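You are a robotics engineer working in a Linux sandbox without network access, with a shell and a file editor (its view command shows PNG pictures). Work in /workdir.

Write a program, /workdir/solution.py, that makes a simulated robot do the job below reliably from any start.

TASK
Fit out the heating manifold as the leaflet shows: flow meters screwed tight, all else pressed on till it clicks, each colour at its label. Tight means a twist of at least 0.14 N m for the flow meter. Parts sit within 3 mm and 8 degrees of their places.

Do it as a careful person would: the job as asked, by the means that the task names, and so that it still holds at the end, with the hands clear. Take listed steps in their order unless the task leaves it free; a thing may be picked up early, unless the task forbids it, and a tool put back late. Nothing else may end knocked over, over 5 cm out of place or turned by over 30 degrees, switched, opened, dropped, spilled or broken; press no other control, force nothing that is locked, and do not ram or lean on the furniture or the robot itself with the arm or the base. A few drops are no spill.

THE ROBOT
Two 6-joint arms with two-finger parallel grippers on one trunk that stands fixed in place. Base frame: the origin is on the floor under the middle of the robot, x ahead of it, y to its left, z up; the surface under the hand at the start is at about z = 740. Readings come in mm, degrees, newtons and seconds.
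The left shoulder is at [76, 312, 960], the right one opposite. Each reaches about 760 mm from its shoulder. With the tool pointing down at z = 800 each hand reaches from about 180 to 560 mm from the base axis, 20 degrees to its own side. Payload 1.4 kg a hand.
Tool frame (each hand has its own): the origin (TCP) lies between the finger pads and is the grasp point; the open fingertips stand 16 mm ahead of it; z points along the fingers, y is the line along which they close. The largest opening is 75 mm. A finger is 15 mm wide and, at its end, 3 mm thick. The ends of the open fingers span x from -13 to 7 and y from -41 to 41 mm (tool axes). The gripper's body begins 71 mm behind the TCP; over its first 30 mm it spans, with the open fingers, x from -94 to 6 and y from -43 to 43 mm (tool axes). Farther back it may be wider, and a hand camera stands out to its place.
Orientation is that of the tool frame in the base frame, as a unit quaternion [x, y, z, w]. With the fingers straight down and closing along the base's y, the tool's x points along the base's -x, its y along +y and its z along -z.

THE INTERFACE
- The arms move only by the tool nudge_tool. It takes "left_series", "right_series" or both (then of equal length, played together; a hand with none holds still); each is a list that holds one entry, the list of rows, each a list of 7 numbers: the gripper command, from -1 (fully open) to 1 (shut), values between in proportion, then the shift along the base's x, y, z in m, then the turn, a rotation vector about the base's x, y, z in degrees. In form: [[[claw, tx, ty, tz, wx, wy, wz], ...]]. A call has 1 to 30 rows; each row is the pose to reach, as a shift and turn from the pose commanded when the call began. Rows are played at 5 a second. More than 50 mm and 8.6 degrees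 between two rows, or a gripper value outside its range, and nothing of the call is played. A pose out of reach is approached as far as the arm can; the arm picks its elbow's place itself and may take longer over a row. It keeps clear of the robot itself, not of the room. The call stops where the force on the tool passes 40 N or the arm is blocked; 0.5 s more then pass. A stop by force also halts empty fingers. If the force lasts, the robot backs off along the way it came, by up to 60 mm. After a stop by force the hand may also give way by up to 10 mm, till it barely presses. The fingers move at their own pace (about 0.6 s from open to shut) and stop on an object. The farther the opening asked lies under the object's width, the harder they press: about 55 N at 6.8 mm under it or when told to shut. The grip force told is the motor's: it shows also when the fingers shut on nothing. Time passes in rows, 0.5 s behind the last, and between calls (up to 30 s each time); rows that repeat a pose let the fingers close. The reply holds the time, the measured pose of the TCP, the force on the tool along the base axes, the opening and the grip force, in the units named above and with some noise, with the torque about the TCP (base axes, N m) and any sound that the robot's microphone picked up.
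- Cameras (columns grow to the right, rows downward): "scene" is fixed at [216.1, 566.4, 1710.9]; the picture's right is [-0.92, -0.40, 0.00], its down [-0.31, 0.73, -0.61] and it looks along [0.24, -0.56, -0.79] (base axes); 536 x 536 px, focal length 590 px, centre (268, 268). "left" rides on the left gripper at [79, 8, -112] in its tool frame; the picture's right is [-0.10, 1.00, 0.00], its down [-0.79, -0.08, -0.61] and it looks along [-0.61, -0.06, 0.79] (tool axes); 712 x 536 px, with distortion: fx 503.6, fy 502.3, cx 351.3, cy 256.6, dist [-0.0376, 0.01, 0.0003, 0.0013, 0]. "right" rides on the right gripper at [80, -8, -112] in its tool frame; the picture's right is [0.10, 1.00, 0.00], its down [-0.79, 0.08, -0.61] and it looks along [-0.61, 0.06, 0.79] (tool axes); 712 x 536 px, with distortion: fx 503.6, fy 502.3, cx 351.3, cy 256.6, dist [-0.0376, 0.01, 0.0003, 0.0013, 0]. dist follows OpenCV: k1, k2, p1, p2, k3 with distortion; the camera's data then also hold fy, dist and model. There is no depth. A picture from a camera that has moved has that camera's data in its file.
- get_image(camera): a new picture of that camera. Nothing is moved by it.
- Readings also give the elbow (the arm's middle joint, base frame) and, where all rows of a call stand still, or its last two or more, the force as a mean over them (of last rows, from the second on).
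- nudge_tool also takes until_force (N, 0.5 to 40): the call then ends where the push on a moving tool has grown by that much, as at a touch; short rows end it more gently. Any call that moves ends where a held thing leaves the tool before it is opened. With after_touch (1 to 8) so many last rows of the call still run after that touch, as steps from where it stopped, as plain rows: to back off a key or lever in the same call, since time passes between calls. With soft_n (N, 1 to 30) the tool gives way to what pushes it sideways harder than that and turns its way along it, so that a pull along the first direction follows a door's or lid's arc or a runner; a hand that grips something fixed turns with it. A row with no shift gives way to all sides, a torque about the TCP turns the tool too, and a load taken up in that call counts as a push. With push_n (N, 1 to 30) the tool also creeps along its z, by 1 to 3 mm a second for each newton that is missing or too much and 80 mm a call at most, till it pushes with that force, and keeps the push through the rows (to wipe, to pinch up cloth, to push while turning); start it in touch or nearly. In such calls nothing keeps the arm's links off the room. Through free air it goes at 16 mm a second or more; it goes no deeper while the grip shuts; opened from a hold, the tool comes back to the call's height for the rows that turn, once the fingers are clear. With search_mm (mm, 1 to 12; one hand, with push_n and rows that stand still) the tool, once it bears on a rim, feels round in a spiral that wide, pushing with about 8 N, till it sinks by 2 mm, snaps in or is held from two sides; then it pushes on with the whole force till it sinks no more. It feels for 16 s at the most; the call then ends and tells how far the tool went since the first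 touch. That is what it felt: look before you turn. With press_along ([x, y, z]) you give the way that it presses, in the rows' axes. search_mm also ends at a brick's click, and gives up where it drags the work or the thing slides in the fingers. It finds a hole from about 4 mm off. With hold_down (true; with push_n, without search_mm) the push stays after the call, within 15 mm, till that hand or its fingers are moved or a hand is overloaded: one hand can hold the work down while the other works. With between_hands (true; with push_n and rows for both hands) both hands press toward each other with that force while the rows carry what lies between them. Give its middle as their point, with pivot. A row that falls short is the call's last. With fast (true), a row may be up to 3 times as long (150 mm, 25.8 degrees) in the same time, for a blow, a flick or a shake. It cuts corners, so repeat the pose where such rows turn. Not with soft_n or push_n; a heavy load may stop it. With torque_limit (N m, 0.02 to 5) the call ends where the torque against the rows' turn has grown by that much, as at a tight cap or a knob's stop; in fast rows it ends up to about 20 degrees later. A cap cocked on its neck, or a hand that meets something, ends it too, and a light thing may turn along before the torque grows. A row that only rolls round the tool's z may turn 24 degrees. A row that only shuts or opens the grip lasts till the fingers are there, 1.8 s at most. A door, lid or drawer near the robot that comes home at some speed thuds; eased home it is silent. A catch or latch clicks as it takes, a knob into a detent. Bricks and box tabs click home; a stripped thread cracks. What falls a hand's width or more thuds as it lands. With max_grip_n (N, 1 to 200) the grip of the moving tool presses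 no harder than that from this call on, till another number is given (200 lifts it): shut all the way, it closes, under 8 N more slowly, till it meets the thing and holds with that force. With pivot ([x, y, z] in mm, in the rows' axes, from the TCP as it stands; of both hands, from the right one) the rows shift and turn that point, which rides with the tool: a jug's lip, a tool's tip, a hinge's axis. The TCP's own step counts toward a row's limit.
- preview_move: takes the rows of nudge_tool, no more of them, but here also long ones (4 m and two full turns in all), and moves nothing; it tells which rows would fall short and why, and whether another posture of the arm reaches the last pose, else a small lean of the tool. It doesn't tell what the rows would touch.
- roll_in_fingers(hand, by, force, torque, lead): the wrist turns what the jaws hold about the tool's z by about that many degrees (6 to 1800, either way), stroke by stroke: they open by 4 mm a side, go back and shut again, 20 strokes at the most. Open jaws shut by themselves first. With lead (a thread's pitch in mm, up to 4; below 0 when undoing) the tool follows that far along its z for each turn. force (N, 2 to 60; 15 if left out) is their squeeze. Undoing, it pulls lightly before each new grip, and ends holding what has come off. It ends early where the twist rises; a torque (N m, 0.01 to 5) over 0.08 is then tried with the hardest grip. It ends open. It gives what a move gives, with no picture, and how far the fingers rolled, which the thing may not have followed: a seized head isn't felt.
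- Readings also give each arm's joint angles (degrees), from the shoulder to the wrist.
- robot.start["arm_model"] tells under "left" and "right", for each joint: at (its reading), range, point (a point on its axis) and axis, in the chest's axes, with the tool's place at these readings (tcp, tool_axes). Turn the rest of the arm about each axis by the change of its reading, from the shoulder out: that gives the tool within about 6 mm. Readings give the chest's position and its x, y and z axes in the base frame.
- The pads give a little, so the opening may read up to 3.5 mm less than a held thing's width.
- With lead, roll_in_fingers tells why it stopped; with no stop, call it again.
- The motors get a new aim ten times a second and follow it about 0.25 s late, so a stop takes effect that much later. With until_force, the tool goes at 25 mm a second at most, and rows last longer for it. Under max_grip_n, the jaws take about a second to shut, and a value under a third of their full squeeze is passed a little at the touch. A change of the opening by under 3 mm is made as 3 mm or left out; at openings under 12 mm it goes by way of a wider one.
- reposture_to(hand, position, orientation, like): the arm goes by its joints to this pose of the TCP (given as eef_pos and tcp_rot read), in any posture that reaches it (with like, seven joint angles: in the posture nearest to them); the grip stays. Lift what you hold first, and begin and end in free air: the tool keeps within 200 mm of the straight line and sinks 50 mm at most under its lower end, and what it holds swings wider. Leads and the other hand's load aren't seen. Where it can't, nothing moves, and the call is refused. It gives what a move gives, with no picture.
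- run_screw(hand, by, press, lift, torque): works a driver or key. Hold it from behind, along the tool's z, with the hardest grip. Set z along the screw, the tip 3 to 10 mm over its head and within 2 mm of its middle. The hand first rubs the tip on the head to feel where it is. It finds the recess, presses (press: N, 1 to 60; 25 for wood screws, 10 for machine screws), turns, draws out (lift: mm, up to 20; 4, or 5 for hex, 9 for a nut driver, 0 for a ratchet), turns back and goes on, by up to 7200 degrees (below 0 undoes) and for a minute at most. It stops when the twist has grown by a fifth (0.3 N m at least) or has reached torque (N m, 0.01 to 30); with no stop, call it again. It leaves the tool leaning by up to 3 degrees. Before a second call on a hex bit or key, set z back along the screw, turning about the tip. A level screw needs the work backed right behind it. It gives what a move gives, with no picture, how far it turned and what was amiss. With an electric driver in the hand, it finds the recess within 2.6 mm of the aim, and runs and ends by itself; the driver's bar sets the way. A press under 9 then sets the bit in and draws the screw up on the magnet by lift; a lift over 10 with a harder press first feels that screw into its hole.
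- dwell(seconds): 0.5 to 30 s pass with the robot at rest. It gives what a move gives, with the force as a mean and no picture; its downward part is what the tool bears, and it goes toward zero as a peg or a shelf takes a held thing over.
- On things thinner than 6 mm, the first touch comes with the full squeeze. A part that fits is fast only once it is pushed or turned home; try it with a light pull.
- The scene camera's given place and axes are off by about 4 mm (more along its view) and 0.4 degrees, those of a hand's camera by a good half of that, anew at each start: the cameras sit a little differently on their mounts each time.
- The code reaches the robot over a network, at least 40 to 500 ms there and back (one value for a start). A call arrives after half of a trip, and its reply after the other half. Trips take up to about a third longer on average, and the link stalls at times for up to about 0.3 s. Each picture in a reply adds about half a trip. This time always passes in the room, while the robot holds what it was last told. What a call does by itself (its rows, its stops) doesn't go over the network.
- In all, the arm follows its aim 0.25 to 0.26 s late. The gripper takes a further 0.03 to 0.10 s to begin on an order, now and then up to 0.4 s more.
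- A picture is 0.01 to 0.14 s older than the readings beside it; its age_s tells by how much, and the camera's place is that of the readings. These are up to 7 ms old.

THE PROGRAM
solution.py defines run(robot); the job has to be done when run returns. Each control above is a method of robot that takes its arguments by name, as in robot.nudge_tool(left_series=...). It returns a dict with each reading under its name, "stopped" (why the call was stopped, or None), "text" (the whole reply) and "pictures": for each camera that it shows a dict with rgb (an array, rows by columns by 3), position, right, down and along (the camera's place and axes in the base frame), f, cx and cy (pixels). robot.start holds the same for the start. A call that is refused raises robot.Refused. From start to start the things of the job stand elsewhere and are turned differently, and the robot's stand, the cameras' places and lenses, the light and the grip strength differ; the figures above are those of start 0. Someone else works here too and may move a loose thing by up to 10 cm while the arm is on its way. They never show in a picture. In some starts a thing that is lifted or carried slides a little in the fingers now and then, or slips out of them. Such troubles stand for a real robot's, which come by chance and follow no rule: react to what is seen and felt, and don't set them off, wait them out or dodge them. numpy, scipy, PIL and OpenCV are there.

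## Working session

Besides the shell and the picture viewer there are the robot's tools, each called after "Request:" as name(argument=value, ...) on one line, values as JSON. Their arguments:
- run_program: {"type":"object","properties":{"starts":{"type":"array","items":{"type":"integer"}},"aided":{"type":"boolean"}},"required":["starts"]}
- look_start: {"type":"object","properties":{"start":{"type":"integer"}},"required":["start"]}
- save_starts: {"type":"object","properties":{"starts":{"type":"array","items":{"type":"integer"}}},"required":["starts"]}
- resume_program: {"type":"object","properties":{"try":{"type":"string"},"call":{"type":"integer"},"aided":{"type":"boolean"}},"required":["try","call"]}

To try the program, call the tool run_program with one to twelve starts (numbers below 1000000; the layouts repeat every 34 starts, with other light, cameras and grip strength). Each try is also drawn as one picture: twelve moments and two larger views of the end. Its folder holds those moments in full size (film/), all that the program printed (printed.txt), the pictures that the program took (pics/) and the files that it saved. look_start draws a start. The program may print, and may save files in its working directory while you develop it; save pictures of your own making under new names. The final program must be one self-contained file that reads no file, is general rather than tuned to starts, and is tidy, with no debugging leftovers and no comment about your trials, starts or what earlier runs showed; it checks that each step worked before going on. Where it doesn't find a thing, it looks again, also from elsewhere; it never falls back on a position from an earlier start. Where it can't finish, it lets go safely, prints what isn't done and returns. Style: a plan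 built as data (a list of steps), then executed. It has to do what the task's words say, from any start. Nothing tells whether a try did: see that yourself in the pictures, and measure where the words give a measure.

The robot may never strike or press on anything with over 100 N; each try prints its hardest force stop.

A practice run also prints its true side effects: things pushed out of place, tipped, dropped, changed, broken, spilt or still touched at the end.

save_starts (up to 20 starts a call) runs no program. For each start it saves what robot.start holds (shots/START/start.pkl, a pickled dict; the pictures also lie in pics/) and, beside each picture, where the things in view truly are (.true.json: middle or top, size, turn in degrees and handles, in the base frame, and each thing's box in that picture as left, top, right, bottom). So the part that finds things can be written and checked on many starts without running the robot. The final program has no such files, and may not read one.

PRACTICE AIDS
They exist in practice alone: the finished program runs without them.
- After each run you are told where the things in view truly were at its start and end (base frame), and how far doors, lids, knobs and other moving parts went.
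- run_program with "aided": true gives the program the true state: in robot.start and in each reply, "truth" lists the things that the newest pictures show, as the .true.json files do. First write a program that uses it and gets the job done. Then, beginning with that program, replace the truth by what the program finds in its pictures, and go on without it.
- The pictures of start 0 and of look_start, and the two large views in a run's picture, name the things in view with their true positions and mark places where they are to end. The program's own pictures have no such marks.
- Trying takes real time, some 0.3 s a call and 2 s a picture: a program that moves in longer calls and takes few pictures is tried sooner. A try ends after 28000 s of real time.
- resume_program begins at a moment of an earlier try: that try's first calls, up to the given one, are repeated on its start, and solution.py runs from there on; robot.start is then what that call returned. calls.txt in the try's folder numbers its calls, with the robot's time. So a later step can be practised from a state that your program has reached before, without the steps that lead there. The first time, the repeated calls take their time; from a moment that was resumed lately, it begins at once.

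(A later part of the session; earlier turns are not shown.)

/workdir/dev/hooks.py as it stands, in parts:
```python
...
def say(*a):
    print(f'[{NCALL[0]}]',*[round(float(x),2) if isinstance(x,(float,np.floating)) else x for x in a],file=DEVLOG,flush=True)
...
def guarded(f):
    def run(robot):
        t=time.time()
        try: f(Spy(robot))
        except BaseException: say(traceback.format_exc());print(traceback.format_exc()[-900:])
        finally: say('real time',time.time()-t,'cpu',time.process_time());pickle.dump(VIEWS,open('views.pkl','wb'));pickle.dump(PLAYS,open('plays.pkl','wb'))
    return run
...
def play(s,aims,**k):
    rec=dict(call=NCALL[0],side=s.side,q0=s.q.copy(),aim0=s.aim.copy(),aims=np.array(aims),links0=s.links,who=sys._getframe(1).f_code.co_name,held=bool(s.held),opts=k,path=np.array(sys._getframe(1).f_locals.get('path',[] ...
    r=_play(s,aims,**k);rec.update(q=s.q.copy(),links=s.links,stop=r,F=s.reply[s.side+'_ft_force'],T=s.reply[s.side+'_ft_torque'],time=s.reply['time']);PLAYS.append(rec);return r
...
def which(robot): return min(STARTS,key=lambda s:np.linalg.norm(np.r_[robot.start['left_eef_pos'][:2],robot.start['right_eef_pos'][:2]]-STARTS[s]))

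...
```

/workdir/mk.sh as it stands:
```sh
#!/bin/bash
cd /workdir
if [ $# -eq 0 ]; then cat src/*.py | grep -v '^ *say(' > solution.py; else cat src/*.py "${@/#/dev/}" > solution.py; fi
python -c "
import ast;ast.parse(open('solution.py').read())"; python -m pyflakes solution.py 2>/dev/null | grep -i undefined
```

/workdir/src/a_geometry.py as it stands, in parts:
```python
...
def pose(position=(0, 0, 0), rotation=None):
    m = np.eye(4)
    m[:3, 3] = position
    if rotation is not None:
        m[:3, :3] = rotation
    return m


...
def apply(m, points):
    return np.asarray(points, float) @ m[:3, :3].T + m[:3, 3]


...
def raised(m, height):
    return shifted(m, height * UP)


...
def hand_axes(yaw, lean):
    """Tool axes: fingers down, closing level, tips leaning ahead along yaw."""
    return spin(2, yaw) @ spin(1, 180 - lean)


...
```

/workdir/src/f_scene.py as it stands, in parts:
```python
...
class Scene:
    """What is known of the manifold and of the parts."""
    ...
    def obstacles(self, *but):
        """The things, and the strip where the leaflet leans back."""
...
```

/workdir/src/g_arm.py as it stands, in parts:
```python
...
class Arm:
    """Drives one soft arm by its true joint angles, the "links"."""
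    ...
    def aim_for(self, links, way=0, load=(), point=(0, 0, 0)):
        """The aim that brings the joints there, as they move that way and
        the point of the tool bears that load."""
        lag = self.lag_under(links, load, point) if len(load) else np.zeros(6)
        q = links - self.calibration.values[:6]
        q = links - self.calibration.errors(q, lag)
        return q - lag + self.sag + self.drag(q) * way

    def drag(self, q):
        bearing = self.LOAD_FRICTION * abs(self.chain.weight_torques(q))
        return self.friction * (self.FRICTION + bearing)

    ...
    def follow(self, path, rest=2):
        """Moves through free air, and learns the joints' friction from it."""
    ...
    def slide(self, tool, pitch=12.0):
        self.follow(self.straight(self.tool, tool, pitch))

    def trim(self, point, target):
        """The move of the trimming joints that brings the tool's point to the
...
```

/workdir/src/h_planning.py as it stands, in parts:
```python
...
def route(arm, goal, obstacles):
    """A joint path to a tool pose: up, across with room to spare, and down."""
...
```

```bash
cd /workdir && cat dev/hooks.py dev/exp7.py dev/testplan.py dev/show.py dev/plays.py dev/zoom.py
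```

```text
# ======================= DEV =======================
import pickle,time,traceback,sys
np.set_printoptions(precision=1,suppress=True,linewidth=200,floatmode='fixed')
DEVLOG=open('dev.txt','w');VIEWS=[];NCALL=[0]
def say(*a):
    print(f'[{NCALL[0]}]',*[round(float(x),2) if isinstance(x,(float,np.floating)) else x for x in a],file=DEVLOG,flush=True)
class Spy:
    def __init__(s,r): s.r=r;s.start=r.start;s.Refused=r.Refused;s.truth=None
    def __getattr__(s,n):
        def f(**k):
            r=getattr(s.r,n)(**k);NCALL[0]+=1
            odd=[l for l in r.get('text','').split('\n') if l and not l.startswith(('stops so','time','left_','right_','chest','left joints','right joints'))]
            if odd and n!='get_image': say('   >>',' / '.join(odd)[:400])
            if 'pictures' in r and n=='get_image': s.pic=r['pictures'][k['camera']];s.truth=r.get('truth')
            return r
        return f
_look=Arm.look
def look(s):
    v=_look(s);p=dict(s.robot.pic);p['rgb']=cv2.imencode('.jpg',p['rgb'],[1,96,cv2.IMWRITE_JPEG_SAMPLING_FACTOR,cv2.IMWRITE_JPEG_SAMPLING_FACTOR_444])[1]
    v.rec=dict(call=NCALL[0],pic=p,side=s.side,pose=v.pose,gap=s.gap,tool=s.tool,fits=[],parts=[(q.kind.name,q.colour,q.pose.copy(),q.state) for q in WORKER[0].scene.parts],held=s.held and (s.held.kind.name,s.in_hand.copy()));VIEWS.append(v.rec);return v
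Arm.look=look
_mv=View.move_to
def mv(s,c):
    s.rec['tool']=c@inverse(s.pose)@s.rec['tool'];_mv(s,c);s.rec['pose']=c
View.move_to=mv
_reg=Lookout.register
def reg(s,arm,view):
    c=view.pose;m=_reg(s,arm,view);view.rec['manifold']=m
    if m is None or np.linalg.norm(step_between(c,inverse(m)@view.pose)[:3])>1.5: say('view',len(VIEWS)-1,arm.side,'manifold',None if m is None else step_between(c,inverse(m)@view.pose))
    return m
Lookout.register=reg
WORKER=[None];_init=Lookout.__init__
def init(s,r): WORKER[0]=s;_init(s,r)
Lookout.__init__=init
def guarded(f):
    def run(robot):
        t=time.time()
        try: f(Spy(robot))
        except BaseException: say(traceback.format_exc());print(traceback.format_exc()[-900:])
        finally: say('real time',time.time()-t,'cpu',time.process_time());pickle.dump(VIEWS,open('views.pkl','wb'));pickle.dump(PLAYS,open('plays.pkl','wb'))
    return run
PLAYS=[];_play=Arm.play
def play(s,aims,**k):
    rec=dict(call=NCALL[0],side=s.side,q0=s.q.copy(),aim0=s.aim.copy(),aims=np.array(aims),links0=s.links,who=sys._getframe(1).f_code.co_name,held=bool(s.held),opts=k,path=np.array(sys._getframe(1).f_locals.get('path',[])),fr=s.friction.copy(),sag=s.sag.copy())
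    r=_play(s,aims,**k);rec.update(q=s.q.copy(),links=s.links,stop=r,F=s.reply[s.side+'_ft_force'],T=s.reply[s.side+'_ft_torque'],time=s.reply['time']);PLAYS.append(rec);return r
Arm.play=play
STARTS={0: [247, 484, 280, -443], 1: [252, 479, 275, -450], 2: [302, 141, 278, -441], 3: [247, 468, 274, -452], 4: [243, 487, 280, -436], 5: [250, 472, 273, -450], 6: [252, 478, 275, -447], 7: [239, 489, 281, -432], 8: [258, 472, 304, -148], 9: [246, 485, 279, -440], 10: [245, 485, 276, -437], 11: [257, 464, 266, -457], 12: [253, 474, 270, -449], 13: [243, 476, 275, -443], 14: [308, 132, 274, -450], 15: [262, 465, 266, -461], 16: [246, 480, 276, -442], 17: [248, 483, 275, -442], 18: [244, 486, 280, -438], 19: [308, 126, 266, -457], 20: [244, 486, 279, -435], 21: [232, 482, 285, -432], 22: [249, 479, 274, -444], 23: [327, 222, 278, -435], 24: [240, 489, 285, -434], 25: [249, 478, 275, -444], 26: [252, 478, 271, -445], 27: [251, 477, 276, -448], 28: [254, 474, 270, -447], 29: [258, 470, 269, -454], 30: [250, 473, 270, -448], 31: [278, 436, 242, -483], 32: [252, 474, 271, -448], 33: [304, 132, 279, -443]}
def which(robot): return min(STARTS,key=lambda s:np.linalg.norm(np.r_[robot.start['left_eef_pos'][:2],robot.start['right_eef_pos'][:2]]-STARTS[s]))

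def ft(arm):
    r=arm.reply;s=arm.side
    return f"F {np.array(r.get(s+'_mean force',r[s+'_ft_force']))} T {(np.array(r[s+'_ft_torque'])*100).round().astype(int)} gap {arm.gap} grip {r[s+'_grip_force']} t {r['time']}"
TN={METER:'flow meter',COLLAR:'lock collar',HEAD:'valve head',GAUGE:'pipe thermometer',HANDLE:'wing handle',VENT:'air vent'}
def tru(arm,kind,near):
    T=[t for t in (getattr(arm.robot,'truth',None) or []) if t['name']==TN[kind]]
    if not T: return None
    t=min(T,key=lambda t:np.linalg.norm(np.array(t['centre'][:2])-apply(inverse(arm.calibration.base),near)[:2]));return [t['centre'],t['yaw'],t['tilt'],t['foot_top_z']]
def note(view,kind,fit):
    if fit: view.rec['fits'].append((kind.name,fit.pose))
    return ''
def show(c): return c and f'{c.hold.arm.side[0]} g{c.hold.grip.width:.0f}/{c.hold.grip.height} lean {c.hold.lean} {c.pick_yaw:.0f}>{c.place_yaw:.0f} w {c.worth:.1f}'
def rel(arm,seat):
    p=arm.part_pose;return np.r_[p[:3,3]-seat[:3,3],turn_vector(p[:3,:3]@spin(2,-yaw_of(p)))[:2]]
LOOKS=[True]
def devlook(w,arm,step,part=None):
    if not LOOKS[0]: return ''
    v=arm.look();f=w.scene.find_manifold(v,arm.calibration.doubt(*arm.sight));m=f.pose if f else np.eye(4);v.rec['manifold']=m
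    kind=(part or arm.held).kind;g=part.pose if part else arm.part_pose;ax=spin(2,yaw_of(arm.tool)+180)
    fit=v.fit(kind.shape,g,freedom(2.5,2,2.5,2.5,5*(kind is HANDLE),ax),w.scene.solids(part),10,apply(g,(0,0,kind.height/2)));note(v,kind,fit)
    ref=step.seat if step else part.pose;p=inverse(m)@fit.pose;v.rec['ref']=ref
    return f"view {len(VIEWS)-1} seen(ahead,left,up) {ax.T@(p[:3,3]-ref[:3,3])} believed {ax.T@((inverse(m)@g)[:3,3]-ref[:3,3])} tilt {tilt_of(p):.1f} yaw {yaw_of(p):.0f} sup {fit.support:.2f} {f is not None} {tru(arm,kind,g[:3,3])}"

def twist_test(w,step,grips):
    part=step.part;ob=w.scene.obstacles(part)
    hold,yaws=max(((h,turning_range(h,step.seat,ob)) for a in [w.left] for l in (18,22,26) for h in [Hold(a,METER.grips[0],l)]),key=lambda x:len(x[1]))
    arm=hold.arm;yaws=np.array(yaws[1:-1]);say('range',hold.lean,yaws[0],yaws[-1]);turned=0;point=np.array([0,0,hold.grip.pad])
    where=lambda: raised(step.seat,max(0,5-turned*1.6/360))
    arm.opening=37;w.travel(arm,backed(hold.tool(where(),yaws[0]),50));arm.slide(hold.tool(where(),yaws[0]),8)
    def turn(Y):
        nonlocal turned
        path=[]
        for y in Y[1:]: turned+=abs(Y[1]-Y[0]);path.append(arm.links_for(hold.tool(where(),y)))
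        aims=arm.aims_along(path,[(0,0,2)]*len(path),point);st=arm.play(aims+aims[-1:]*2)
        L=arm.load(np.clip((path[-1]-path[-2])/.08,-1,1),point);say('turn',turned,'lag',wrap(yaw_of(arm.tool)-180-Y[-1]),step_between(hold.tool(where(),Y[-1]),arm.tool)[:3],'load',L[:3],(L[3:]*100).round(),ft(arm),st)
    for grip in grips:
        t=hold.tool(where(),yaws[0]);arm.settle(point,apply(t,point),.8);arm.set_fingers(0,max_grip_n=grip);arm.play([arm.aim]*2);say('shut',grip,ft(arm))
        Y=yaws if grip==grips[0] else yaws[:8]
        if turned<600: turn(Y)
        else:
            for i in range(0,len(Y)-1,3): turn(Y[i:i+4])
        arm.look();say(tru(arm,METER,step.seat[:3,3]))
        arm.relax();arm.set_fingers(37);arm.follow([arm.links_for(hold.tool(where(),y)) for y in Y[-2::-1]])
    arm.slide(backed(arm.tool,55),7);part.state='fast'
def portrait(w):
    w.park(w.left);w.park(w.right);a,b=w.left,w.right;b.opening=47
    for yaw,lean in ((45,20),(110,20),(-20,20),(45,55)):
        t=pose((-190,-110,860),hand_axes(yaw,lean));b.follow(route(b,t,w.scene.obstacles()))
        for la,z,y in ((45,960,130),(60,900,150)):
            try: a.follow(route(a,pose((-230,y,z),hand_axes(-80,la)),w.scene.obstacles()))
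            except Trouble as e: say(e);continue
            v=a.look();v.rec['other']=b.tool;say('portrait',len(VIEWS)-1)
        a.follow(route(a,a.tool_at(Arm.PARKED),w.scene.obstacles()))
    b.follow(route(b,b.tool_at(Arm.PARKED),w.scene.obstacles()))
def main(robot):
    k=which(robot)%4;w=Fitter(robot);w.survey();P=make_plan(w.scene.rooms)
    say([str(p) for p in w.scene.parts])
    if k==0: w.carry_out(P[0],4);twist_test(w,P[0],[10]*9+[14,18,24,30,40,200]);w.carry_out(P[4],4)
    if k==1:
        portrait(w)
        for i in (8,9,12,13): w.carry_out(P[i],1)
    if k==2:
        for i in (14,15): w.carry_out(P[i],1)
    if k==3:
        for i in (16,17): w.carry_out(P[i],18-i)
    for arm in w.arms: w.park(arm)
run=guarded(main)
from common import *
from t3 import truth_world
import time
class Fake:
    def __init__(s,k): s.start=pickle.load(open(f'/workdir/shots/{k}/start.pkl','rb'))
def world(k):
    r=Fake(k);arms=[Arm(r,'left'),Arm(r,'right')]
    for a in arms: a.calibration.root=pose(a.chain.root-(534.6,-77.3-90*(k==31),0))
    sc=Scene();cols={HEAD:list(ROOM_COLOURS),GAUGE:['red','blue'],HANDLE:['red','blue']}
    T=sorted(truth_world(k),key=lambda t:t[1][0]);rng=np.random.default_rng(k);rng.shuffle(cols[HEAD])
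    for kind,c,yaw in T: sc.parts.append(Part(kind,cols[kind].pop(0) if kind in cols else '',upright((*c[:2],RACK_TOP-kind.spigot if kind.spigot else TABLE),yaw)))
    return arms,sc
def show(c): return c and f'{c.hold.arm.side[0]} g{c.hold.grip.width:.0f}/{c.hold.grip.height} lean {c.hold.lean} {c.pick_yaw:.0f}>{c.place_yaw:.0f} w {c.worth:.1f}'
if __name__=='__main__':
  for k in map(int,sys.argv[1:]):
    arms,sc=world(k);print('layout',k)
    for st in make_plan(ROOM_COLOURS):
        t=time.time();P=sc.loose(st.kind,st.colour or None)
        if not P: print('  none',st);continue
        o=[(best_carry(arms,st.kind,p.pose,st.seat,sc.obstacles(p)),p) for p in P]
        c,p=max(o,key=lambda x:x[0].worth if x[0] else -999);txt=show(c)
        if not c or c.worth<-16:
            d=best_detour(arms,st.kind,p.pose,st.seat,sc.obstacles(p));txt=f'{txt} | via {d and d.place[:2,3]} {show(d)} | {d and show(best_carry(arms,st.kind,d.place,st.seat,sc.obstacles(p)))}'
        print('  ',str(st)[9:].ljust(42),txt,f'{time.time()-t:.1f}s')
        p.pose,p.state=st.seat,'fast'
        if st.kind is METER:
            R=[(len(r),a.side[0],l,round(r[0]),round(r[-1])) for a in arms for l in (10,14,18,22,26,30) for r in [turning_range(Hold(a,METER.grips[0],l),st.seat,sc.obstacles(p))] if r];print('        ',sorted(R)[::-1][:4])
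# python dev/show.py run:idx,idx ... [-s scale] [-n]
from common import *
ims=[];scale=.6;plain='-n' in sys.argv
if '-s' in sys.argv: scale=float(sys.argv[sys.argv.index('-s')+1])
for a in sys.argv[1:]:
    if ':' not in a: continue
    run,idx=a.split(':');V=load_views(run)
    for i in map(int,idx.split(',')):
        r=V[i];v=view_of(r);items=[(KINDS[k].shape,p) for k,c,p,s in r['parts'] if s!='held']
        if r['held']: items.append((KINDS[r['held'][0]].shape,r['tool']@r['held'][1],(255,255,0)))
        items+=[(KINDS[k].shape,p,(255,0,255)) for k,p in r['fits']]
        ims.append(label(draw(v,[] if plain else items,scale),f'{run[-7:]} {i}'))
sheet(ims,max(1,int(1500/712/scale)))
from common import *
P=pickle.load(open(f'/workdir/runs/{sys.argv[1]}/plays.pkl','rb'));a,b=map(int,sys.argv[2:4])
np.set_printoptions(formatter={'float':lambda x:f'{x:5.2f}'})
for r in P:
    if a<=r['call']<=b:
        c=Chain(r['side'])
        print(r['call'],r['who'][:6].ljust(6),'dq',r['q']-r['q0'] if abs(r['q']-r['q0']).max()<9 else np.clip(r['q']-r['q0'],-9,9),'lag',r['aims'][-1]-r['q'],'tau',c.weight_torques(r['q'])[1:4],'q3',round(r['q'][2]),'miss',(r['path'][-1]-r['links']) if len(r['path']) else '')
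# python dev/zoom.py run:idx,idx ... [-n] [-h half] [-z size]: crops round the tool point
from common import *
ims=[];plain='-n' in sys.argv
opt=lambda k,d: float(sys.argv[sys.argv.index(k)+1]) if k in sys.argv else d
half=opt('-h',45);size=int(opt('-z',300))
for a in sys.argv[1:]:
    if ':' not in a: continue
    run,idx=a.split(':');V=load_views(run)
    for i in map(int,idx.split(',')):
        r=V[i];v=view_of(r);items=[(KINDS[k].shape,p,(255,0,255)) for k,p in r['fits']]
        c=apply(r['fits'][0][1],(0,0,KINDS[r['fits'][0][0]].height*.35)) if r['fits'] else apply(r['tool'],(0,0,opt('-a',25)))
        if r.get('manifold') is not None: items.append((Scene().manifold,r['manifold'],(0,255,0)))
        ims.append(label(crop(v,[] if plain else items,c,half,size,np.vstack([placed(s.solids,p) for s,p,_ in items]) if items else None),f'{run[-7:]} {i}'))
sheet(ims,min(len(ims),1500//size))
```

View /workdir/start0/pics/000_scene.png

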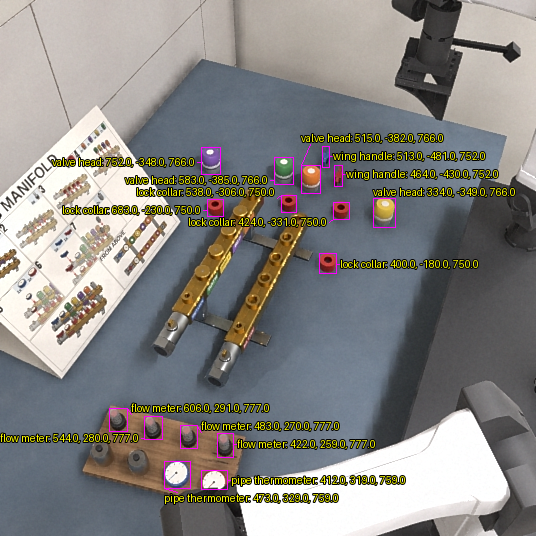

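```bash
cd /workdir && ls runs | tail -12 && grep -n "shut\|turn" runs/015_start0/dev.txt | tail -32 | cut -c1-220; tail -12 runs/015_start0/dev.txt | cut -c1-250; ls runs/015_start0; cat runs/015_start1/printed.txt | tail -20
```

```text
013_start2
013_start3
014_start0
014_start1
014_start2
014_start3
015_start0
015_start1
015_start2
015_start3
016_start0
017_start0
55:[168] turn 882.0 lag 1.02 [ 0.1 -0.3  0.7] load [-11.6   9.9  -0.7] [-253.0 -310.0  -34.0] F [ 2.3 -2.2  1.4] T [-7 -3  7] gap 25.2 grip 8.0 t 305.0 None
56:[169] turn 900.0 lag 0.49 [ 0.2 -0.5  0.7] load [-5.7  4.7  0.9] [-119.0 -155.0  -10.0] F [ 3.1 -2.0  2.2] T [-7 -1  2] gap 25.2 grip 7.8 t 306.7 None
57:[170] turn 918.0 lag 0.45 [-0.1 -0.6  0.4] load [0.0 0.4 2.3] [-11.0   2.0   5.0] F [ 2.7 -1.9  2.5] T [-5  7  7] gap 25.2 grip 8.0 t 308.4 None
58:[171] turn 936.0 lag 0.4 [ 0.0 -0.6  0.4] load [-1.0  1.0  1.9] [-27.0 -28.0   6.0] F [ 2.4 -2.0  3.6] T [-1  3  6] gap 25.2 grip 7.8 t 310.1 None
59:[172] turn 954.0 lag 0.33 [-0.1 -0.8  0.1] load [-1.6  1.6  1.3] [-47.0 -45.0   6.0] F [-3.6  2.0  1.8] T [ 1 -3  3] gap 25.2 grip 7.8 t 311.8 None
60:[173] turn 972.0 lag 0.25 [-0.3 -0.8  0.2] load [ 0.6 -0.0  1.9] [-1.0 15.0  2.0] F [-3.1  1.8  1.2] T [-3  3  2] gap 25.2 grip 7.8 t 313.4 None
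61:[174] turn 990.0 lag 0.09 [-0.1 -1.0  0.0] load [ 21.4 -13.1   6.8] [364.0 547.0 -77.0] F [-3.8  2.3  1.7] T [3 1 7] gap 25.2 grip 8.1 t 315.2 None
62:[175] turn 1008.0 lag 0.15 [-0.4 -1.0 -0.3] load [ 8.0 -4.9  3.6] [133.0 203.0 -29.0] F [-3.7  2.1  1.7] T [1 1 6] gap 25.2 grip 8.1 t 316.9 None
64:[184] shut 10 F [ 1.3 -0.9  0.2] T [ 1  0 -5] gap 24.8 grip 13.8 t 331.9
65:[185] turn 1026.0 lag 0.84 [-0.1 -0.3 -1.6] load [-3.8  3.8  0.7] [-102.0 -103.0   -7.0] F [ 3.2 -2.4  1.5] T [-11 -10   3] gap 24.8 grip 13.5 t 333.8 None
66:[186] turn 1044.0 lag 0.35 [-0.2 -0.5 -1.8] load [-0.2  1.0  1.5] [-29.0  -7.0  -1.0] F [ 2.8 -1.9  1.5] T [-11  -4   8] gap 24.8 grip 13.5 t 335.5 None
67:[187] turn 1062.0 lag 0.34 [-0.2 -0.2 -1.8] load [0.6 0.5 1.7] [-16.0  13.0  -0.0] F [ 2.4 -2.2  0.5] T [-5 -7  6] gap 24.8 grip 13.1 t 337.2 None
68:[188] turn 1080.0 lag 1.07 [-0.1 -0.5 -1.5] load [-9.7  7.3 -0.7] [-202.0 -261.0   14.0] F [ 3.0 -2.3  2.6] T [ 4  8 16] gap 24.8 grip 13.7 t 338.9 None
69:[189] turn 1098.0 lag 2.04 [-0.4 -0.8 -2.1] load [ 8.9 -6.1  3.1] [155.0 232.0  17.0] F [-3.0  1.6  1.9] T [ 1  1 27] gap 24.8 grip 13.5 t 340.6 None
70:[190] turn 1116.0 lag 1.14 [ 0.2 -1.7 -2.3] load [ 6.2 -4.0  2.3] [ 97.0 155.0   2.0] F [-3.3  1.5  1.8] T [ 0 -8 15] gap 24.8 grip 9.6 t 342.3 None
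71:[191] turn 1134.0 lag 1.31 [-0.7 -0.4 -2.6] load [ 5.8 -3.7  2.3] [ 95.0 144.0   2.0] F [-3.8  1.6  1.1] T [ 0  0 22] gap 24.8 grip 11.0 t 344.0 None
72:[192] turn 1152.0 lag 1.32 [-0.4 -1.2 -2.6] load [-7.3  4.4 -0.8] [-135.0 -190.0   58.0] F [-3.5  1.8  1.0] T [-2 -2 18] gap 24.8 grip 9.6 t 345.6 None
74:[199] shut 10 F [ 1.4 -1.2  0.7] T [4 1 0] gap 25.2 grip 7.6 t 358.4
75:[200] turn 1170.0 lag 1.48 [ 2.7  1.4 -0.7] load [-11.9  10.7  -1.3] [-272.0 -329.0  -37.0] F [ 3.5 -2.9  1.9] T [ 4  3 14] gap 25.2 grip 7.1 t 360.3 None
76:[201] turn 1188.0 lag 1.22 [ 0.6 -0.3 -0.9] load [-10.5   8.7  -0.7] [-224.0 -285.0  -16.0] F [ 2.9 -2.9  1.4] T [ 4  0 10] gap 24.8 grip 6.3 t 362.0 None
77:[202] turn 1206.0 lag 1.09 [ 0.2 -0.7 -1.7] load [-5.6  4.6  0.3] [-124.0 -152.0    5.0] F [ 3.1 -2.9  1.6] T [ 3  1 15] gap 25.2 grip 6.7 t 363.6 None
78:[203] turn 1224.0 lag 1.21 [-0.2 -0.6 -2.3] load [-1.6  1.2  1.0] [-39.0 -46.0  18.0] F [ 2.3 -2.2  1.6] T [ 0  1 16] gap 25.2 grip 7.4 t 365.3 None
79:[204] turn 1242.0 lag 0.87 [-0.2 -0.8 -2.4] load [ 2.7 -1.7  1.6] [37.0 66.0  9.0] F [-2.8  1.4  1.1] T [-1 -2 18] gap 25.2 grip 6.8 t 367.0 None
80:[205] turn 1260.0 lag 0.78 [-0.4 -0.7 -2.8] load [11.3 -7.1  3.4] [190.0 288.0 -18.0] F [-3.3  1.9  1.0] T [ 2 -2 12] gap 25.2 grip 7.1 t 368.7 None
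81:[206] turn 1278.0 lag 0.96 [-0.5 -0.9 -2.9] load [-2.5  1.3  0.3] [-47.0 -70.0  29.0] F [-3.2  2.1  1.1] T [-6  3 14] gap 25.2 grip 7.7 t 370.4 None
82:[207] turn 1296.0 lag 0.91 [-0.6 -0.9 -3.1] load [-2.2  1.1  0.3] [-39.0 -63.0  29.0] F [-4.0  1.6  0.8] T [-3  0 20] gap 24.8 grip 6.1 t 372.1 None
84:[215] shut 14 F [ 3.3 -2.4  0.5] T [ 5  5 -3] gap 25.2 grip 13.3 t 385.9
85:[216] turn 1314.0 lag 2.44 [ 2.1  0.8 -2.6] load [-1.7  1.9  0.9] [-52.0 -49.0  25.0] F [ 3.7 -3.2  1.2] T [ 6  9 31] gap 24.8 grip 12.4 t 387.9 None
86:[217] turn 1332.0 lag 1.84 [ 4.5 -0.1 -2.9] load [0.3 0.4 0.9] [-18.0 -12.0  20.0] F [ 3.7 -2.9  1.4] T [ 2 -2 23] gap 24.8 grip 11.7 t 389.5 None
95:    for i in range(0,len(Y)-1,3): turn(Y[i:i+4])
97:  File "solution.py", line 1796, in turn
98:    L=arm.load(np.clip((path[-1]-path[-2])/.08,-1,1),point);say('turn',turned,'lag',wrap(yaw_of(arm.tool)-180-Y[-1]),step_between(hold.tool(where(),Y[-1]),arm.tool)[:3],'load',L[:3],(L[3:]*100).round(),ft(arm),st)
  File "solution.py", line 1819, in main
    if k==0: w.carry_out(P[0],4);twist_test(w,P[0],[10]*9+[14,18,24,30,40,200]);w.carry_out(P[4],4)
                                 ~~~~~~~~~~^^^^^^^^^^^^^^^^^^^^^^^^^^^^^^^^^^^^
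  File "solution.py", line 1802, in twist_test
    for i in range(0,len(Y)-1,3): turn(Y[i:i+4])
                                  ~~~~^^^^^^^^^^
  File "solution.py", line 1796, in turn
    L=arm.load(np.clip((path[-1]-path[-2])/.08,-1,1),point);say('turn',turned,'lag',wrap(yaw_of(arm.tool)-180-Y[-1]),step_between(hold.tool(where(),Y[-1]),arm.tool)[:3],'load',L[:3],(L[3:]*100).round(),ft(arm),st)
                                 ~~~~^^^^
IndexError: list index out of range

[218] real time 356.42 cpu 14.53
calls.txt
dev.txt
film
film.png
pics
plays.pkl
printed.txt
solution.py
views.pkl
press on the yellow valve head at circuit 2: the right arm was stopped: stopped in row 6 (right hand): the held thing left the tool; the commanded pose is now the measured one
press on the yellow valve head at circuit 2: no such part is to be found
press on the yellow valve head at circuit 2: no such part is to be found
press on the yellow valve head at circuit 2: no such part is to be found
press on the yellow valve head at circuit 2: no such part is to be found
press on the yellow valve head at circuit 2: no such part is to be found
press on the yellow valve head at circuit 2: no such part is to be found
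press on the yellow valve head at circuit 2: no such part is to be found
Traceback (most recent call last):
  File "solution.py", line 1750, in run
    try: f(Spy(robot))
         ~^^^^^^^^^^^^
  File "solution.py", line 1822, in main
    for i in (8,9,12,13): w.carry_out(P[i],1)
                          ~~~~~~~~~~~^^^^^^^^
  File "solution.py", line 1516, in carry_out
    raise Trouble(f"gave up trying to {step}")
<run_path>.Trouble: gave up trying to press on the yellow valve head at circuit 2
```

```bash
cd /workdir && cat dev/common.py | head -70; python dev/plays.py 015_start0 55 100 | cut -c1-200; cat dev/exp8.py
```

```text
import sys,os,json,glob,pickle
sys.path.insert(0,'/workdir')
for f in sorted(glob.glob('/workdir/src/*.py')): exec(compile(open(f).read(),f,'exec'))
np.set_printoptions(precision=2,suppress=True,linewidth=190,floatmode='fixed')
def things(s):
    T={}
    for f in glob.glob(f'/workdir/shots/{s}/pics/*.true.json'):
        for t in json.load(open(f))['things']: T[(t['name'],*t['centre'])]=t
    T=list(T.values())
    M=sorted([t for t in T if t['name']=='flow meter'],key=lambda t:t['centre'][0])
    if len(M)==4:
        T=[t for t in T if t['name']!='air vent']
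        for m in M[2:]: T.append(dict(name='air vent',centre=list(np.array(m['centre'])+spin(2,m['yaw'])@[-61,0,-2]),yaw=m['yaw'],foot_top_z=[747,804]))
    return T
def draw(view,items,scale=1,others=None):
    im=np.clip(view.rgb,0,255).astype(np.uint8)[...,::-1].copy()
    if scale!=1: im=cv2.resize(im,None,fx=scale,fy=scale,interpolation=cv2.INTER_CUBIC)
    for shape,where,*col in items:
        for u in view.trace(shape,where,np.zeros((0,FACES,4)) if others is None else others)[1]: cv2.circle(im,tuple((((u+.5)*scale-.5)*16).astype(int)),10 if scale==1 else 18,col[0] if col else (0,255,0),-1,cv2.LINE_AA,4)
    return im
def crop(view,items,centre,half=42,size=300,others=None):
    u=view.project(np.array([centre],float))[0];h=half*503/np.linalg.norm(centre-view.eye);s=size/2/h
    A=np.array([[-s,0,size/2+s*u[0]],[0,-s,size/2+s*u[1]]])
    im=cv2.warpAffine(np.clip(view.rgb,0,255).astype(np.uint8)[...,::-1].copy(),A,(size,size),flags=cv2.INTER_CUBIC)
    for shape,where,*col in items:
        for p in view.trace(shape,where,np.zeros((0,FACES,4)) if others is None else others)[1]: cv2.circle(im,tuple(((A[:,:2]@p+A[:,2])*16).astype(int)),14,col[0] if col else (0,255,0),-1,cv2.LINE_AA,4)
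    return im
def sheet(ims,cols,path='/workdir/tmp/a.png'):
    ims=list(ims);ims+=[np.zeros_like(ims[0])]*(-len(ims)%cols)
    cv2.imwrite(path,np.vstack([np.hstack(ims[i:i+cols]) for i in range(0,len(ims),cols)]))
def true_views(s):
    L=pickle.load(open(f'/workdir/runs/005_start{s}/log.pkl','rb'));B=pickle.load(open(f'/workdir/tmp/true_005_start{s}.pkl','rb'))
    for i,l in enumerate(L):
        if B['good'][i]<90: continue
        side=l['side'];p=l['pic'];C=pose(B['C'][i],B['R'][i]);mount=inverse(Chain(side).tool(np.delete(l['r'][side+'_joint angles'],2)))@pose(p['position'],np.c_[p['right'],p['down'],p['along']])
        yield i,l,C,placed(finger_solids(75),C@inverse(mount))
NOTHING=np.zeros((0,FACES,4))
KIND={'flow meter':METER,'lock collar':COLLAR,'valve head':HEAD,'pipe thermometer':GAUGE,'wing handle':HANDLE,'air vent':VENT}
M0S={0:pose((534.6,-77.3,0)),1:pose((533.8,-79,0)),3:pose((535,-77,0))}
def calibrated_views(s):
    """views of dataset s in the world of my own calibration; also the world->base transform guess"""
    f=f'/workdir/tmp/calviews{s}.pkl';D=list(true_views(s))
    if not os.path.exists(f):
        sc=Scene();out={}
        for side,order in(('left',[28,26,25,18,10,30,24,35,4,23,16]),('right',[56,57,55,64,67,80,81,53,79,58,62])):
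            cal=Calibration(Chain(side));c=cal.chain;R={}
            for i,l,C,F in D:
                if l['side']!=side: continue
                p=l['pic'];q=np.delete(l['r'][side+'_joint angles'],2);R[i]=(q,cal.terms(q,q-l['cmd']),inverse(c.tool(q))@pose(p['position'],np.c_[p['right'],p['down'],p['along']])),p
            for i in order:
                if i not in R: continue
                rd,p=R[i];cam=cal.camera(*rd)[0];v=View(p,cam,placed(finger_solids(75),cam@inverse(rd[2])));fit=sc.find_manifold(v,cal.doubt(*rd))
                if fit is None: print('lost',s,i);continue
                cal.learn(*rd,inverse(fit.pose)@cam,fit.information);sc.read_labels(v,fit.pose)
            for i,(rd,p) in R.items(): out[i]=(cal.camera(*rd)[0],rd[2])
        print(sc.rooms,[{k:round(float(x),1) for k,x in v.items()} for v in sc.votes]);pickle.dump(out,open(f,'wb'))
    out=pickle.load(open(f,'rb'))
    for i,l,C,F in D: yield i,View(l['pic'],out[i][0],placed(finger_solids(75),out[i][0]@inverse(out[i][1])))
KINDS={k.name:k for k in Scene.KINDS}
def load_views(run):
    return pickle.load(open(f'/workdir/runs/{run}/views.pkl','rb'))
def view_of(r):
    p=dict(r['pic']);p['rgb']=cv2.imdecode(p['rgb'],1)
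    return View(p,r['pose'],placed(finger_solids(r['gap']),r['tool']))
def label(im,t):
    cv2.putText(im,str(t),(4,16),0,.5,(0,0,0),3);cv2.putText(im,str(t),(4,16),0,.5,(255,255,255),1);return im
55 follow dq [-0.18 -2.97 -2.99  6.30 -0.11  0.00] lag [-0.06 -1.98 -1.10  0.51  0.26  0.30] tau [11.83  5.40  0.31] q3 73 miss [ 0.10 -0.35  0.42 -0.34  0.17  0.15]
57 follow dq [ 9.00  9.00 -9.00  9.00 -0.19  0.60] lag [-0.05 -1.54 -0.18 -0.29  0.41 -0.35] tau [12.93  5.59  0.29] q3 41 miss [ 0.03  0.40 -0.98  0.31  0.40 -0.35]
59 follow dq [-0.00  1.63  1.26 -2.50  0.20 -0.50] lag [-0.08  1.20  1.33 -1.26  0.89 -0.49] tau [13.06  5.60  0.28] q3 42 miss [-0.02 -0.48  0.92 -0.80  0.29  0.11]
61 settle dq [ 0.05 -0.14  0.14 -0.19  0.28  0.00] lag [-0.10 -0.08 -0.52 -0.88  0.37 -0.01] tau [13.06  5.60  0.29] q3 43 miss 
62 settle dq [ 0.05  0.10 -0.18 -0.58  0.02 -0.00] lag [-0.08 -0.24 -0.14 -0.70 -0.01 -0.04] tau [13.08  5.62  0.30] q3 42 miss 
63 settle dq [-0.04 -0.02  0.05 -0.06 -0.02  0.01] lag [-0.01 -0.11 -0.38  1.01  0.09 -0.05] tau [13.08  5.62  0.30] q3 42 miss 
64 settle dq [-0.03 -0.06  0.07  0.86 -0.19 -0.00] lag [-0.10 -0.08 -0.39  0.53 -0.59 -0.04] tau [13.05  5.60  0.28] q3 43 miss 
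65 settle dq [-0.04  0.04 -0.13 -0.70  0.11 -0.00] lag [ 0.00 -0.18 -0.19 -0.50  0.07 -0.04] tau [13.07  5.62  0.30] q3 42 miss 
66 settle dq [-0.03 -0.06 -0.08  0.80 -0.32  0.01] lag [-0.12 -0.07 -0.25  0.07 -0.62 -0.05] tau [13.05  5.60  0.28] q3 42 miss 
67 settle dq [ 0.05  0.07 -0.11 -0.89  0.12 -0.00] lag [-0.07 -0.21 -0.22 -0.25  0.06 -0.04] tau [13.08  5.62  0.31] q3 42 miss 
68 lower  dq [ 0.03  0.93 -0.02 -0.04 -0.11  0.00] lag [-0.09  4.14  0.45  0.17  0.15 -0.04] tau [13.13  5.60  0.29] q3 42 miss [-0.04  1.14  0.04  0.07  0.12 -0.00]
70 follow dq [-0.13 -1.43  1.32 -0.06  0.01  0.30] lag [-0.31 -2.13  0.98 -0.91 -0.27  0.35] tau [13.03  5.61  0.29] q3 44 miss [-0.10 -0.23  0.24 -0.19 -0.15 -0.11]
72 settle dq [ 0.13 -0.07  0.41 -0.31  0.09  0.00] lag [-0.08  0.02 -0.73 -0.53  0.04 -0.08] tau [13.02  5.61  0.29] q3 44 miss 
73 settle dq [-0.05  0.05 -0.14  0.08 -0.08 -0.00] lag [-0.01 -0.24 -0.12 -0.85  0.15 -0.03] tau [13.03  5.61  0.29] q3 44 miss 
74 settle dq [-0.04  0.05 -0.67  0.01 -0.02  0.00] lag [-0.09 -0.23  0.38 -1.04  0.06 -0.05] tau [13.04  5.62  0.30] q3 43 miss 
75 settle dq [-0.01 -0.07  0.88 -0.44  0.00 -0.00] lag [-0.03 -0.10 -1.18  1.38  0.06 -0.04] tau [13.03  5.61  0.29] q3 44 miss 
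76 settle dq [ 0.03  0.02 -0.00  1.05 -0.11  0.00] lag [-0.14 -0.21 -0.25  0.41 -0.54 -0.04] tau [13.01  5.59  0.27] q3 44 miss 
77 settle dq [ 0.00 -0.01 -0.01 -0.71  0.30  0.00] lag [-0.01 -0.17 -0.27 -0.88  0.61 -0.04] tau [13.02  5.61  0.29] q3 44 miss 
78 settle dq [-0.05  0.02 -0.07 -0.57 -0.48 -0.00] lag [-0.08 -0.20 -0.21 -0.56 -0.34 -0.04] tau [13.04  5.62  0.30] q3 44 miss 
79 lower  dq [ 0.05  0.54  0.00 -0.02 -0.12  0.00] lag [-0.09  4.11  0.48  0.21  0.29 -0.05] tau [13.07  5.61  0.29] q3 44 miss [-0.06  1.11  0.02  0.06  0.24 -0.01]
81 follow dq [-0.01 -0.99  0.30  0.79  0.40 -0.10] lag [ 0.02 -2.15  0.96  0.42  0.82 -0.51] tau [12.99  5.61  0.29] q3 44 miss [ 0.16 -0.15  0.14 -0.29  0.22 -0.06]
83 settle dq [-0.04 -0.06 -0.13 -0.29  0.31  0.10] lag [-0.13  0.00 -0.19 -1.22  0.62 -0.10] tau [13.00  5.62  0.30] q3 44 miss 
84 settle dq [ 0.00  0.05 -0.17 -1.20  0.40  0.00] lag [-0.02 -0.23 -0.11 -0.51  0.64 -0.04] tau [13.03  5.65  0.33] q3 44 miss 
85 settle dq [ 0.02  0.01  0.02  0.72 -0.21  0.00] lag [-0.14 -0.18 -0.30  0.75 -0.62 -0.04] tau [13.01  5.63  0.31] q3 44 miss 
86 settle dq [-0.02  0.01 -0.03  0.25 -0.19 -0.00] lag [ 0.01 -0.19 -0.25  0.62  0.38 -0.04] tau [13.01  5.62  0.31] q3 44 miss 
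87 lower  dq [ 0.02  1.58  0.04  0.27 -0.21  0.00] lag [-0.17  3.51  0.44 -0.16  0.19 -0.04] tau [13.09  5.58  0.26] q3 44 miss [-0.18  0.48 -0.02 -0.30  0.17 -0.00]
89 relax  dq [ 0.11 -0.08 -0.34  0.23 -0.00  0.00] lag [-0.11 -0.32  0.04 -0.25  0.04 -0.04] tau [13.09  5.59  0.27] q3 44 miss 
90 set_fi dq [ 0.01  0.07  0.12 -0.16 -0.00  0.00] lag [-0.12 -0.40 -0.08 -0.09  0.04 -0.04] tau [13.09  5.59  0.27] q3 44 miss 
91 follow dq [-0.03 -4.21 -4.90  8.51  0.01 -0.10] lag [-0.01 -1.35 -2.15  1.35  0.05  0.04] tau [12.70  5.53  0.28] q3 39 miss [ 0.13  0.67 -0.81  0.69 -0.01  0.10]
93 follow dq [ 2.74  3.93 -5.01  8.97  9.00  9.00] lag [ 0.42  0.77  0.08 -0.01  0.79  0.72] tau [12.88  5.39  0.16] q3 34 miss [ 0.46 -0.89  1.75 -0.90  0.11  0.22]
94 follow dq [-1.49 -0.33  9.00 -9.00 -0.00 -1.40] lag [-0.39  1.31  0.93 -0.94 -0.04 -0.80] tau [12.94  5.48  0.16] q3 46 miss [-0.13 -0.32  0.18 -0.23 -0.09 -0.25]
95 settle dq [ 0.18 -0.17 -0.17  0.22  0.31  0.10] lag [-0.13 -1.70 -0.28 -0.28  0.65 -0.03] tau [12.93  5.48  0.16] q3 46 miss 
96 settle dq [-0.01  0.12  0.02 -0.09  0.10 -0.00] lag [-0.01 -0.07 -0.42 -0.00  0.90  0.00] tau [12.94  5.48  0.16] q3 46 miss 
97 settle dq [-0.09 -0.11  0.00  0.01 -0.00 -0.00] lag [-0.05 -1.65 -0.40 -0.12  0.04  0.00] tau [12.93  5.48  0.16] q3 46 miss 
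98 settle dq [ 0.03 -0.19 -0.12  0.07 -0.21  0.01] lag [-0.12 -1.64 -0.28 -0.17 -0.57 -0.01] tau [12.92  5.49  0.17] q3 46 miss 
99 set_fi dq [-0.05 -0.06  0.08 -0.09 -0.18 -0.00] lag [-0.07 -1.59 -0.36 -0.08 -0.39 -0.00] tau [12.92  5.49  0.17] q3 46 miss 
100 twist_ dq [ 0.01 -0.01 -0.01 -0.00 -0.00  0.00] lag [-0.07 -1.58 -0.35 -0.08 -0.39 -0.00] tau [12.92  5.49  0.17] q3 46 miss 

def main(robot):
    np.set_printoptions(precision=2)
    arm=Arm(robot,'left');c=arm.chain
    for pos,yaw,lean in (((-50,82,858),-35,16),((50,82,900),-28,42),((-185,70,860),-45,12)):
        t=pose(pos,hand_axes(yaw,lean));arm.follow(route(arm,raised(t,15),Scene().obstacles()));arm.slide(t,5)
        L=arm.links;say('q',arm.q);ax=spin(2,yaw)
        base=arm.aim_for(arm.links_for(t));arm.play([base]*3);ref=arm.tool
        def out(tag): say(tag,ax.T@(arm.tool[:3,3]-ref[:3,3]),'motor',ax.T@(c.tool(arm.q)[:3,3]-m0),'dq',arm.q-q0)
        q0=arm.q.copy();m0=c.tool(q0)[:3,3]
        way=np.array([0,0,0,1,1,0]);d=arm.drag(arm.q)
        for shift in (0,0,0,0,.2,.2,-.2,-.2,0):
            end=base+way*(d+shift);back=base-way*(d+1.2)
            arm.play([(arm.aim+back)/2,back,back]+list(np.linspace(back,end,6)[1:])+[end]);out(f'wrist {shift}')
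        arm.play([base]*3);out('centre');arm.play([base]*8);out('wait')
        goal=arm.links_for(t)
        for shift in (0,0,0,0,1,1,-1,-1,0):
            g=shifted(t,ax@(shift,shift,0));s=shifted(t,ax@(-5,-5,12));up=arm.straight(t,s,6);down=arm.straight(s,g,3)
            aims=arm.aims_along(up+up[-1:]+down);arm.play(aims+aims[-1:]*1);out(f'line {shift}')
        for shift in (0,0,0,1,1,-1,-1,0):
            g=shifted(t,ax@(shift,shift,0));s=shifted(t,ax@(0,0,14));up=arm.straight(t,s,6);down=arm.straight(s,g,3)
            aims=arm.aims_along(up+up[-1:]+down);arm.play(aims+aims[-1:]*1);out(f'vert {shift}')
run=guarded(main)
```

```bash
cd /workdir && cat > dev/exp9.py <<'EOF'

def miss(arm,point,target):
    move,far=arm.trim(point,target);return move,far
def sA(arm,point,target,within,RUN=np.array([0,.3,0,1.0,1.0,0]),gain=.5,n=5):
    ways=np.sign(arm.trim(point,target)[0]);extra=np.zeros(6);log=[]
    for _ in range(6):
        move,far=arm.trim(point,target);log.append((far*np.sign(move))[[3,4]])
        off=far>(0,np.inf,0,within,within,0)
        if not off.any(): return log
        goal=arm.links+move*off
        end=np.where(off,arm.aim_for(goal,ways)+extra,arm.aim);start=np.where(off,arm.aim_for(goal-ways*RUN,-ways),arm.aim)
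        arm.play([start,start,*np.linspace(start,end,n)[1:],end]);extra+=gain*(goal-arm.links)*off
    move,far=arm.trim(point,target);return log+[(far*np.sign(move))[[3,4]]]
def sB(arm,point,target,within,under=.2,n=5):
    last=np.zeros(6);log=[]
    for _ in range(6):
        move,far=arm.trim(point,target);log.append((far*np.sign(move))[[3,4]])
        way=np.sign(move)*(far>(0,np.inf,0,within,within,0))
        if not way.any(): return log
        goal=arm.links+move*abs(way)
        end=np.where(way==0,arm.aim,np.where(way==last,arm.aim+.7*move,arm.aim_for(goal,way*(1-under))))
        arm.play([*np.linspace(arm.aim,end,n)[1:],end]);last=np.where(way==0,last,way)
    move,far=arm.trim(point,target);return log+[(far*np.sign(move))[[3,4]]]
def sC(arm,point,target,within):
    log=[];extra=np.zeros(6)
    for _ in range(6):
        move,far=arm.trim(point,target);log.append((far*np.sign(move))[[3,4]])
        off=far>(0,np.inf,0,within,within,0)
        if not off.any(): return log
        goal=arm.links+move*off;mid=np.where(off,arm.aim_for(goal)+extra,arm.aim);d=arm.drag(arm.q)*off
        rows=[]
        for i,a in enumerate((1.0,.75,.5,.3,.15,0,-.15)): rows+=[mid+(-1)**i*(d+a*off)]*2
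        arm.play(rows+[mid]);extra+=.7*(goal-arm.links)*off
    move,far=arm.trim(point,target);return log+[(far*np.sign(move))[[3,4]]]
def main(robot):
    k=which(robot);rng=np.random.default_rng(k);arm=Arm(robot,'left');point=np.array([0,0,25.]);R={}
    for pos,yaw,lean in (((-50,82,858),-35,16),((50,82,900),-28,42),((-185,70,860),-45,12)):
        t=pose(pos,hand_axes(yaw,lean));arm.follow(route(arm,raised(t,15),Scene().obstacles()))
        for i in range(6):
            for name,f in (('A',sA),('B',sB),('C',sC)):
                arm.slide(raised(t,15),5);arm.slide(t,5);target=apply(t,point)+rng.normal(0,1.5,3)*(1,1,0)
                log=np.array(f(arm,point,target,.7));say(name,pos,'rad',log[:,0],'lat',log[:,1]);R.setdefault((pos,name),[]).append((len(log)-1,*abs(log[-1])))
    for key,v in R.items(): v=np.array(v);print(key,'tries',v[:,0].astype(int),'worst',v[:,1:].max(0))
run=guarded(main)
EOF
./mk.sh hooks.py exp9.py
```

```text
(no output)
```

Request:
run_program(starts=[0,1])

```text
start 0: the program ran to its end; ended at 575 s after 260 calls; force stops 0; side effects: none; picture: runs/018_start0/film.png
truly, at the start (base frame, mm): flow meter middle [422.0, 259.0, 777.0], turned -80.0 degrees; flow meter middle [483.0, 270.0, 777.0], turned -80.0 degrees; flow meter middle [544.0, 280.0, 777.0], turned -80.0 degrees; flow meter middle [606.0, 291.0, 777.0], turned -80.0 degrees; lock collar middle [400.0, -180.0, 750.0], turned -90.0 degrees; lock collar middle [424.0, -331.0, 750.0], turned -72.0 degrees; lock collar middle [683.0, -230.0, 750.0], turned -86.0 degrees; lock collar middle [538.0, -306.0, 750.0], turned -100.0 degrees; valve head middle [583.0, -385.0, 766.0], turned -91.0 degrees; valve head middle [334.0, -349.0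, 766.0], turned -51.0 degrees; valve head middle [752.0, -348.0, 766.0], turned -75.0 degrees; valve head middle [515.0, -382.0, 766.0], turned -92.0 degrees; pipe thermometer middle [412.0, 319.0, 759.0], turned -80.0 degrees; pipe thermometer middle [473.0, 329.0, 759.0], turned -80.0 degrees; wing handle middle [464.0, -430.0, 752.0], turned -82.0 degrees; wing handle middle [513.0, -481.0, 752.0], turned -79.0 degrees
truly, at the end (base frame, mm): flow meter middle [422.0, 259.0, 777.0], turned -80.0 degrees; flow meter middle [483.0, 270.0, 777.0], turned -80.0 degrees; flow meter middle [544.0, 280.0, 777.0], turned -80.0 degrees; flow meter middle [606.0, 291.0, 777.0], turned -80.0 degrees; lock collar middle [400.0, -180.0, 750.0], turned -90.0 degrees; lock collar middle [424.0, -331.0, 750.0], turned -72.0 degrees; lock collar middle [683.0, -230.0, 750.0], turned -86.0 degrees; lock collar middle [538.0, -306.0, 750.0], turned -100.0 degrees; valve head middle [583.0, -385.0, 766.0], turned -91.0 degrees; valve head middle [334.0, -349.0, 766.0], turned -51.0 degrees; valve head middle [752.0, -348.0, 766.0], turned -75.0 degrees; valve head middle [515.0, -382.0, 766.0], turned -92.0 degrees; pipe thermometer middle [412.0, 319.0, 759.0], turned -80.0 degrees; pipe thermometer middle [473.0, 329.0, 759.0], turned -80.0 degrees; wing handle middle [464.0, -430.0, 752.0], turned -82.0 degrees; wing handle middle [513.0, -481.0, 752.0], turned -79.0 degrees
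((-50, 82, 858), 'A') tries [1 6 4 6 2 6] worst [2.6 1.2]
((-50, 82, 858), 'B') tries [2 4 1 4 6 3] worst [3.8 0.9]
((-50, 82, 858), 'C') tries [1 2 3 3 1 4] worst [0.6 0.6]
((50, 82, 900), 'A') tries [2 6 4 0 6 1] worst [2.0 0.9]
((50, 82, 900), 'B') tries [2 6 3 4 0 6] worst [0.9 0.7]
((50, 82, 900), 'C') tries [0 6 1 4 4 3] worst [1.5 1.3]
((-185, 70, 860), 'A') tries [2 1 2 2 5 3] worst [0.6 0.7]
((-185, 70, 860), 'B') tries [4 1 1 4 0 0] worst [0.7 0.7]
((-185, 70, 860), 'C') tries [0 2 4 0 0 1] worst [0.6 0.5]

start 1: the program ran to its end; ended at 630 s after 272 calls; force stops 0; side effects: none; picture: runs/018_start1/film.png
truly, at the start (base frame, mm): flow meter middle [393.0, 236.0, 777.0], turned -85.0 degrees; flow meter middle [455.0, 242.0, 777.0], turned -85.0 degrees; flow meter middle [516.0, 248.0, 777.0], turned -85.0 degrees; flow meter middle [578.0, 253.0, 777.0], turned -85.0 degrees; lock collar middle [292.0, -206.0, 750.0], turned -122.0 degrees; lock collar middle [500.0, -304.0, 750.0], turned -64.0 degrees; lock collar middle [586.0, -301.0, 750.0], turned -104.0 degrees; lock collar middle [641.0, -330.0, 750.0], turned -93.0 degrees; valve head middle [574.0, -386.0, 766.0], turned -78.0 degrees; valve head middle [378.0, -403.0, 766.0], turned -102.0 degrees; valve head middle [688.0, -400.0, 766.0], turned -60.0 degrees; valve head middle [496.0, -374.0, 766.0], turned -66.0 degrees; pipe thermometer middle [387.0, 296.0, 759.0], turned -85.0 degrees; pipe thermometer middle [449.0, 302.0, 759.0], turned -85.0 degrees; wing handle middle [471.0, -465.0, 752.0], turned -79.0 degrees; wing handle middle [574.0, -483.0, 752.0], turned -123.0 degrees
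truly, at the end (base frame, mm): flow meter middle [393.0, 236.0, 777.0], turned -85.0 degrees; flow meter middle [455.0, 242.0, 777.0], turned -85.0 degrees; flow meter middle [516.0, 248.0, 777.0], turned -85.0 degrees; flow meter middle [578.0, 253.0, 777.0], turned -85.0 degrees; lock collar middle [292.0, -206.0, 750.0], turned -122.0 degrees; lock collar middle [500.0, -304.0, 750.0], turned -64.0 degrees; lock collar middle [586.0, -301.0, 750.0], turned -104.0 degrees; lock collar middle [641.0, -330.0, 750.0], turned -93.0 degrees; valve head middle [574.0, -386.0, 766.0], turned -78.0 degrees; valve head middle [378.0, -403.0, 766.0], turned -102.0 degrees; valve head middle [688.0, -400.0, 766.0], turned -60.0 degrees; valve head middle [496.0, -374.0, 766.0], turned -66.0 degrees; pipe thermometer middle [387.0, 296.0, 759.0], turned -85.0 degrees; pipe thermometer middle [449.0, 302.0, 759.0], turned -85.0 degrees; wing handle middle [471.0, -465.0, 752.0], turned -79.0 degrees; wing handle middle [574.0, -483.0, 752.0], turned -123.0 degrees
((-50, 82, 858), 'A') tries [2 0 2 0 6 6] worst [1.0 1.6]
((-50, 82, 858), 'B') tries [4 2 4 6 2 2] worst [1.6 0.7]
((-50, 82, 858), 'C') tries [1 0 2 3 4 3] worst [0.5 0.6]
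((50, 82, 900), 'A') tries [3 1 6 5 0 6] worst [0.7 1.9]
((50, 82, 900), 'B') tries [6 0 3 6 2 6] worst [2.1 0.7]
((50, 82, 900), 'C') tries [0 4 3 1 2 3] worst [0.7 0.7]
((-185, 70, 860), 'A') tries [0 3 4 6 5 3] worst [0.5 0.7]
((-185, 70, 860), 'B') tries [6 3 0 6 0 0] worst [1.8 0.7]
((-185, 70, 860), 'C') tries [3 5 3 4 2 2] worst [0.7 0.6]
```

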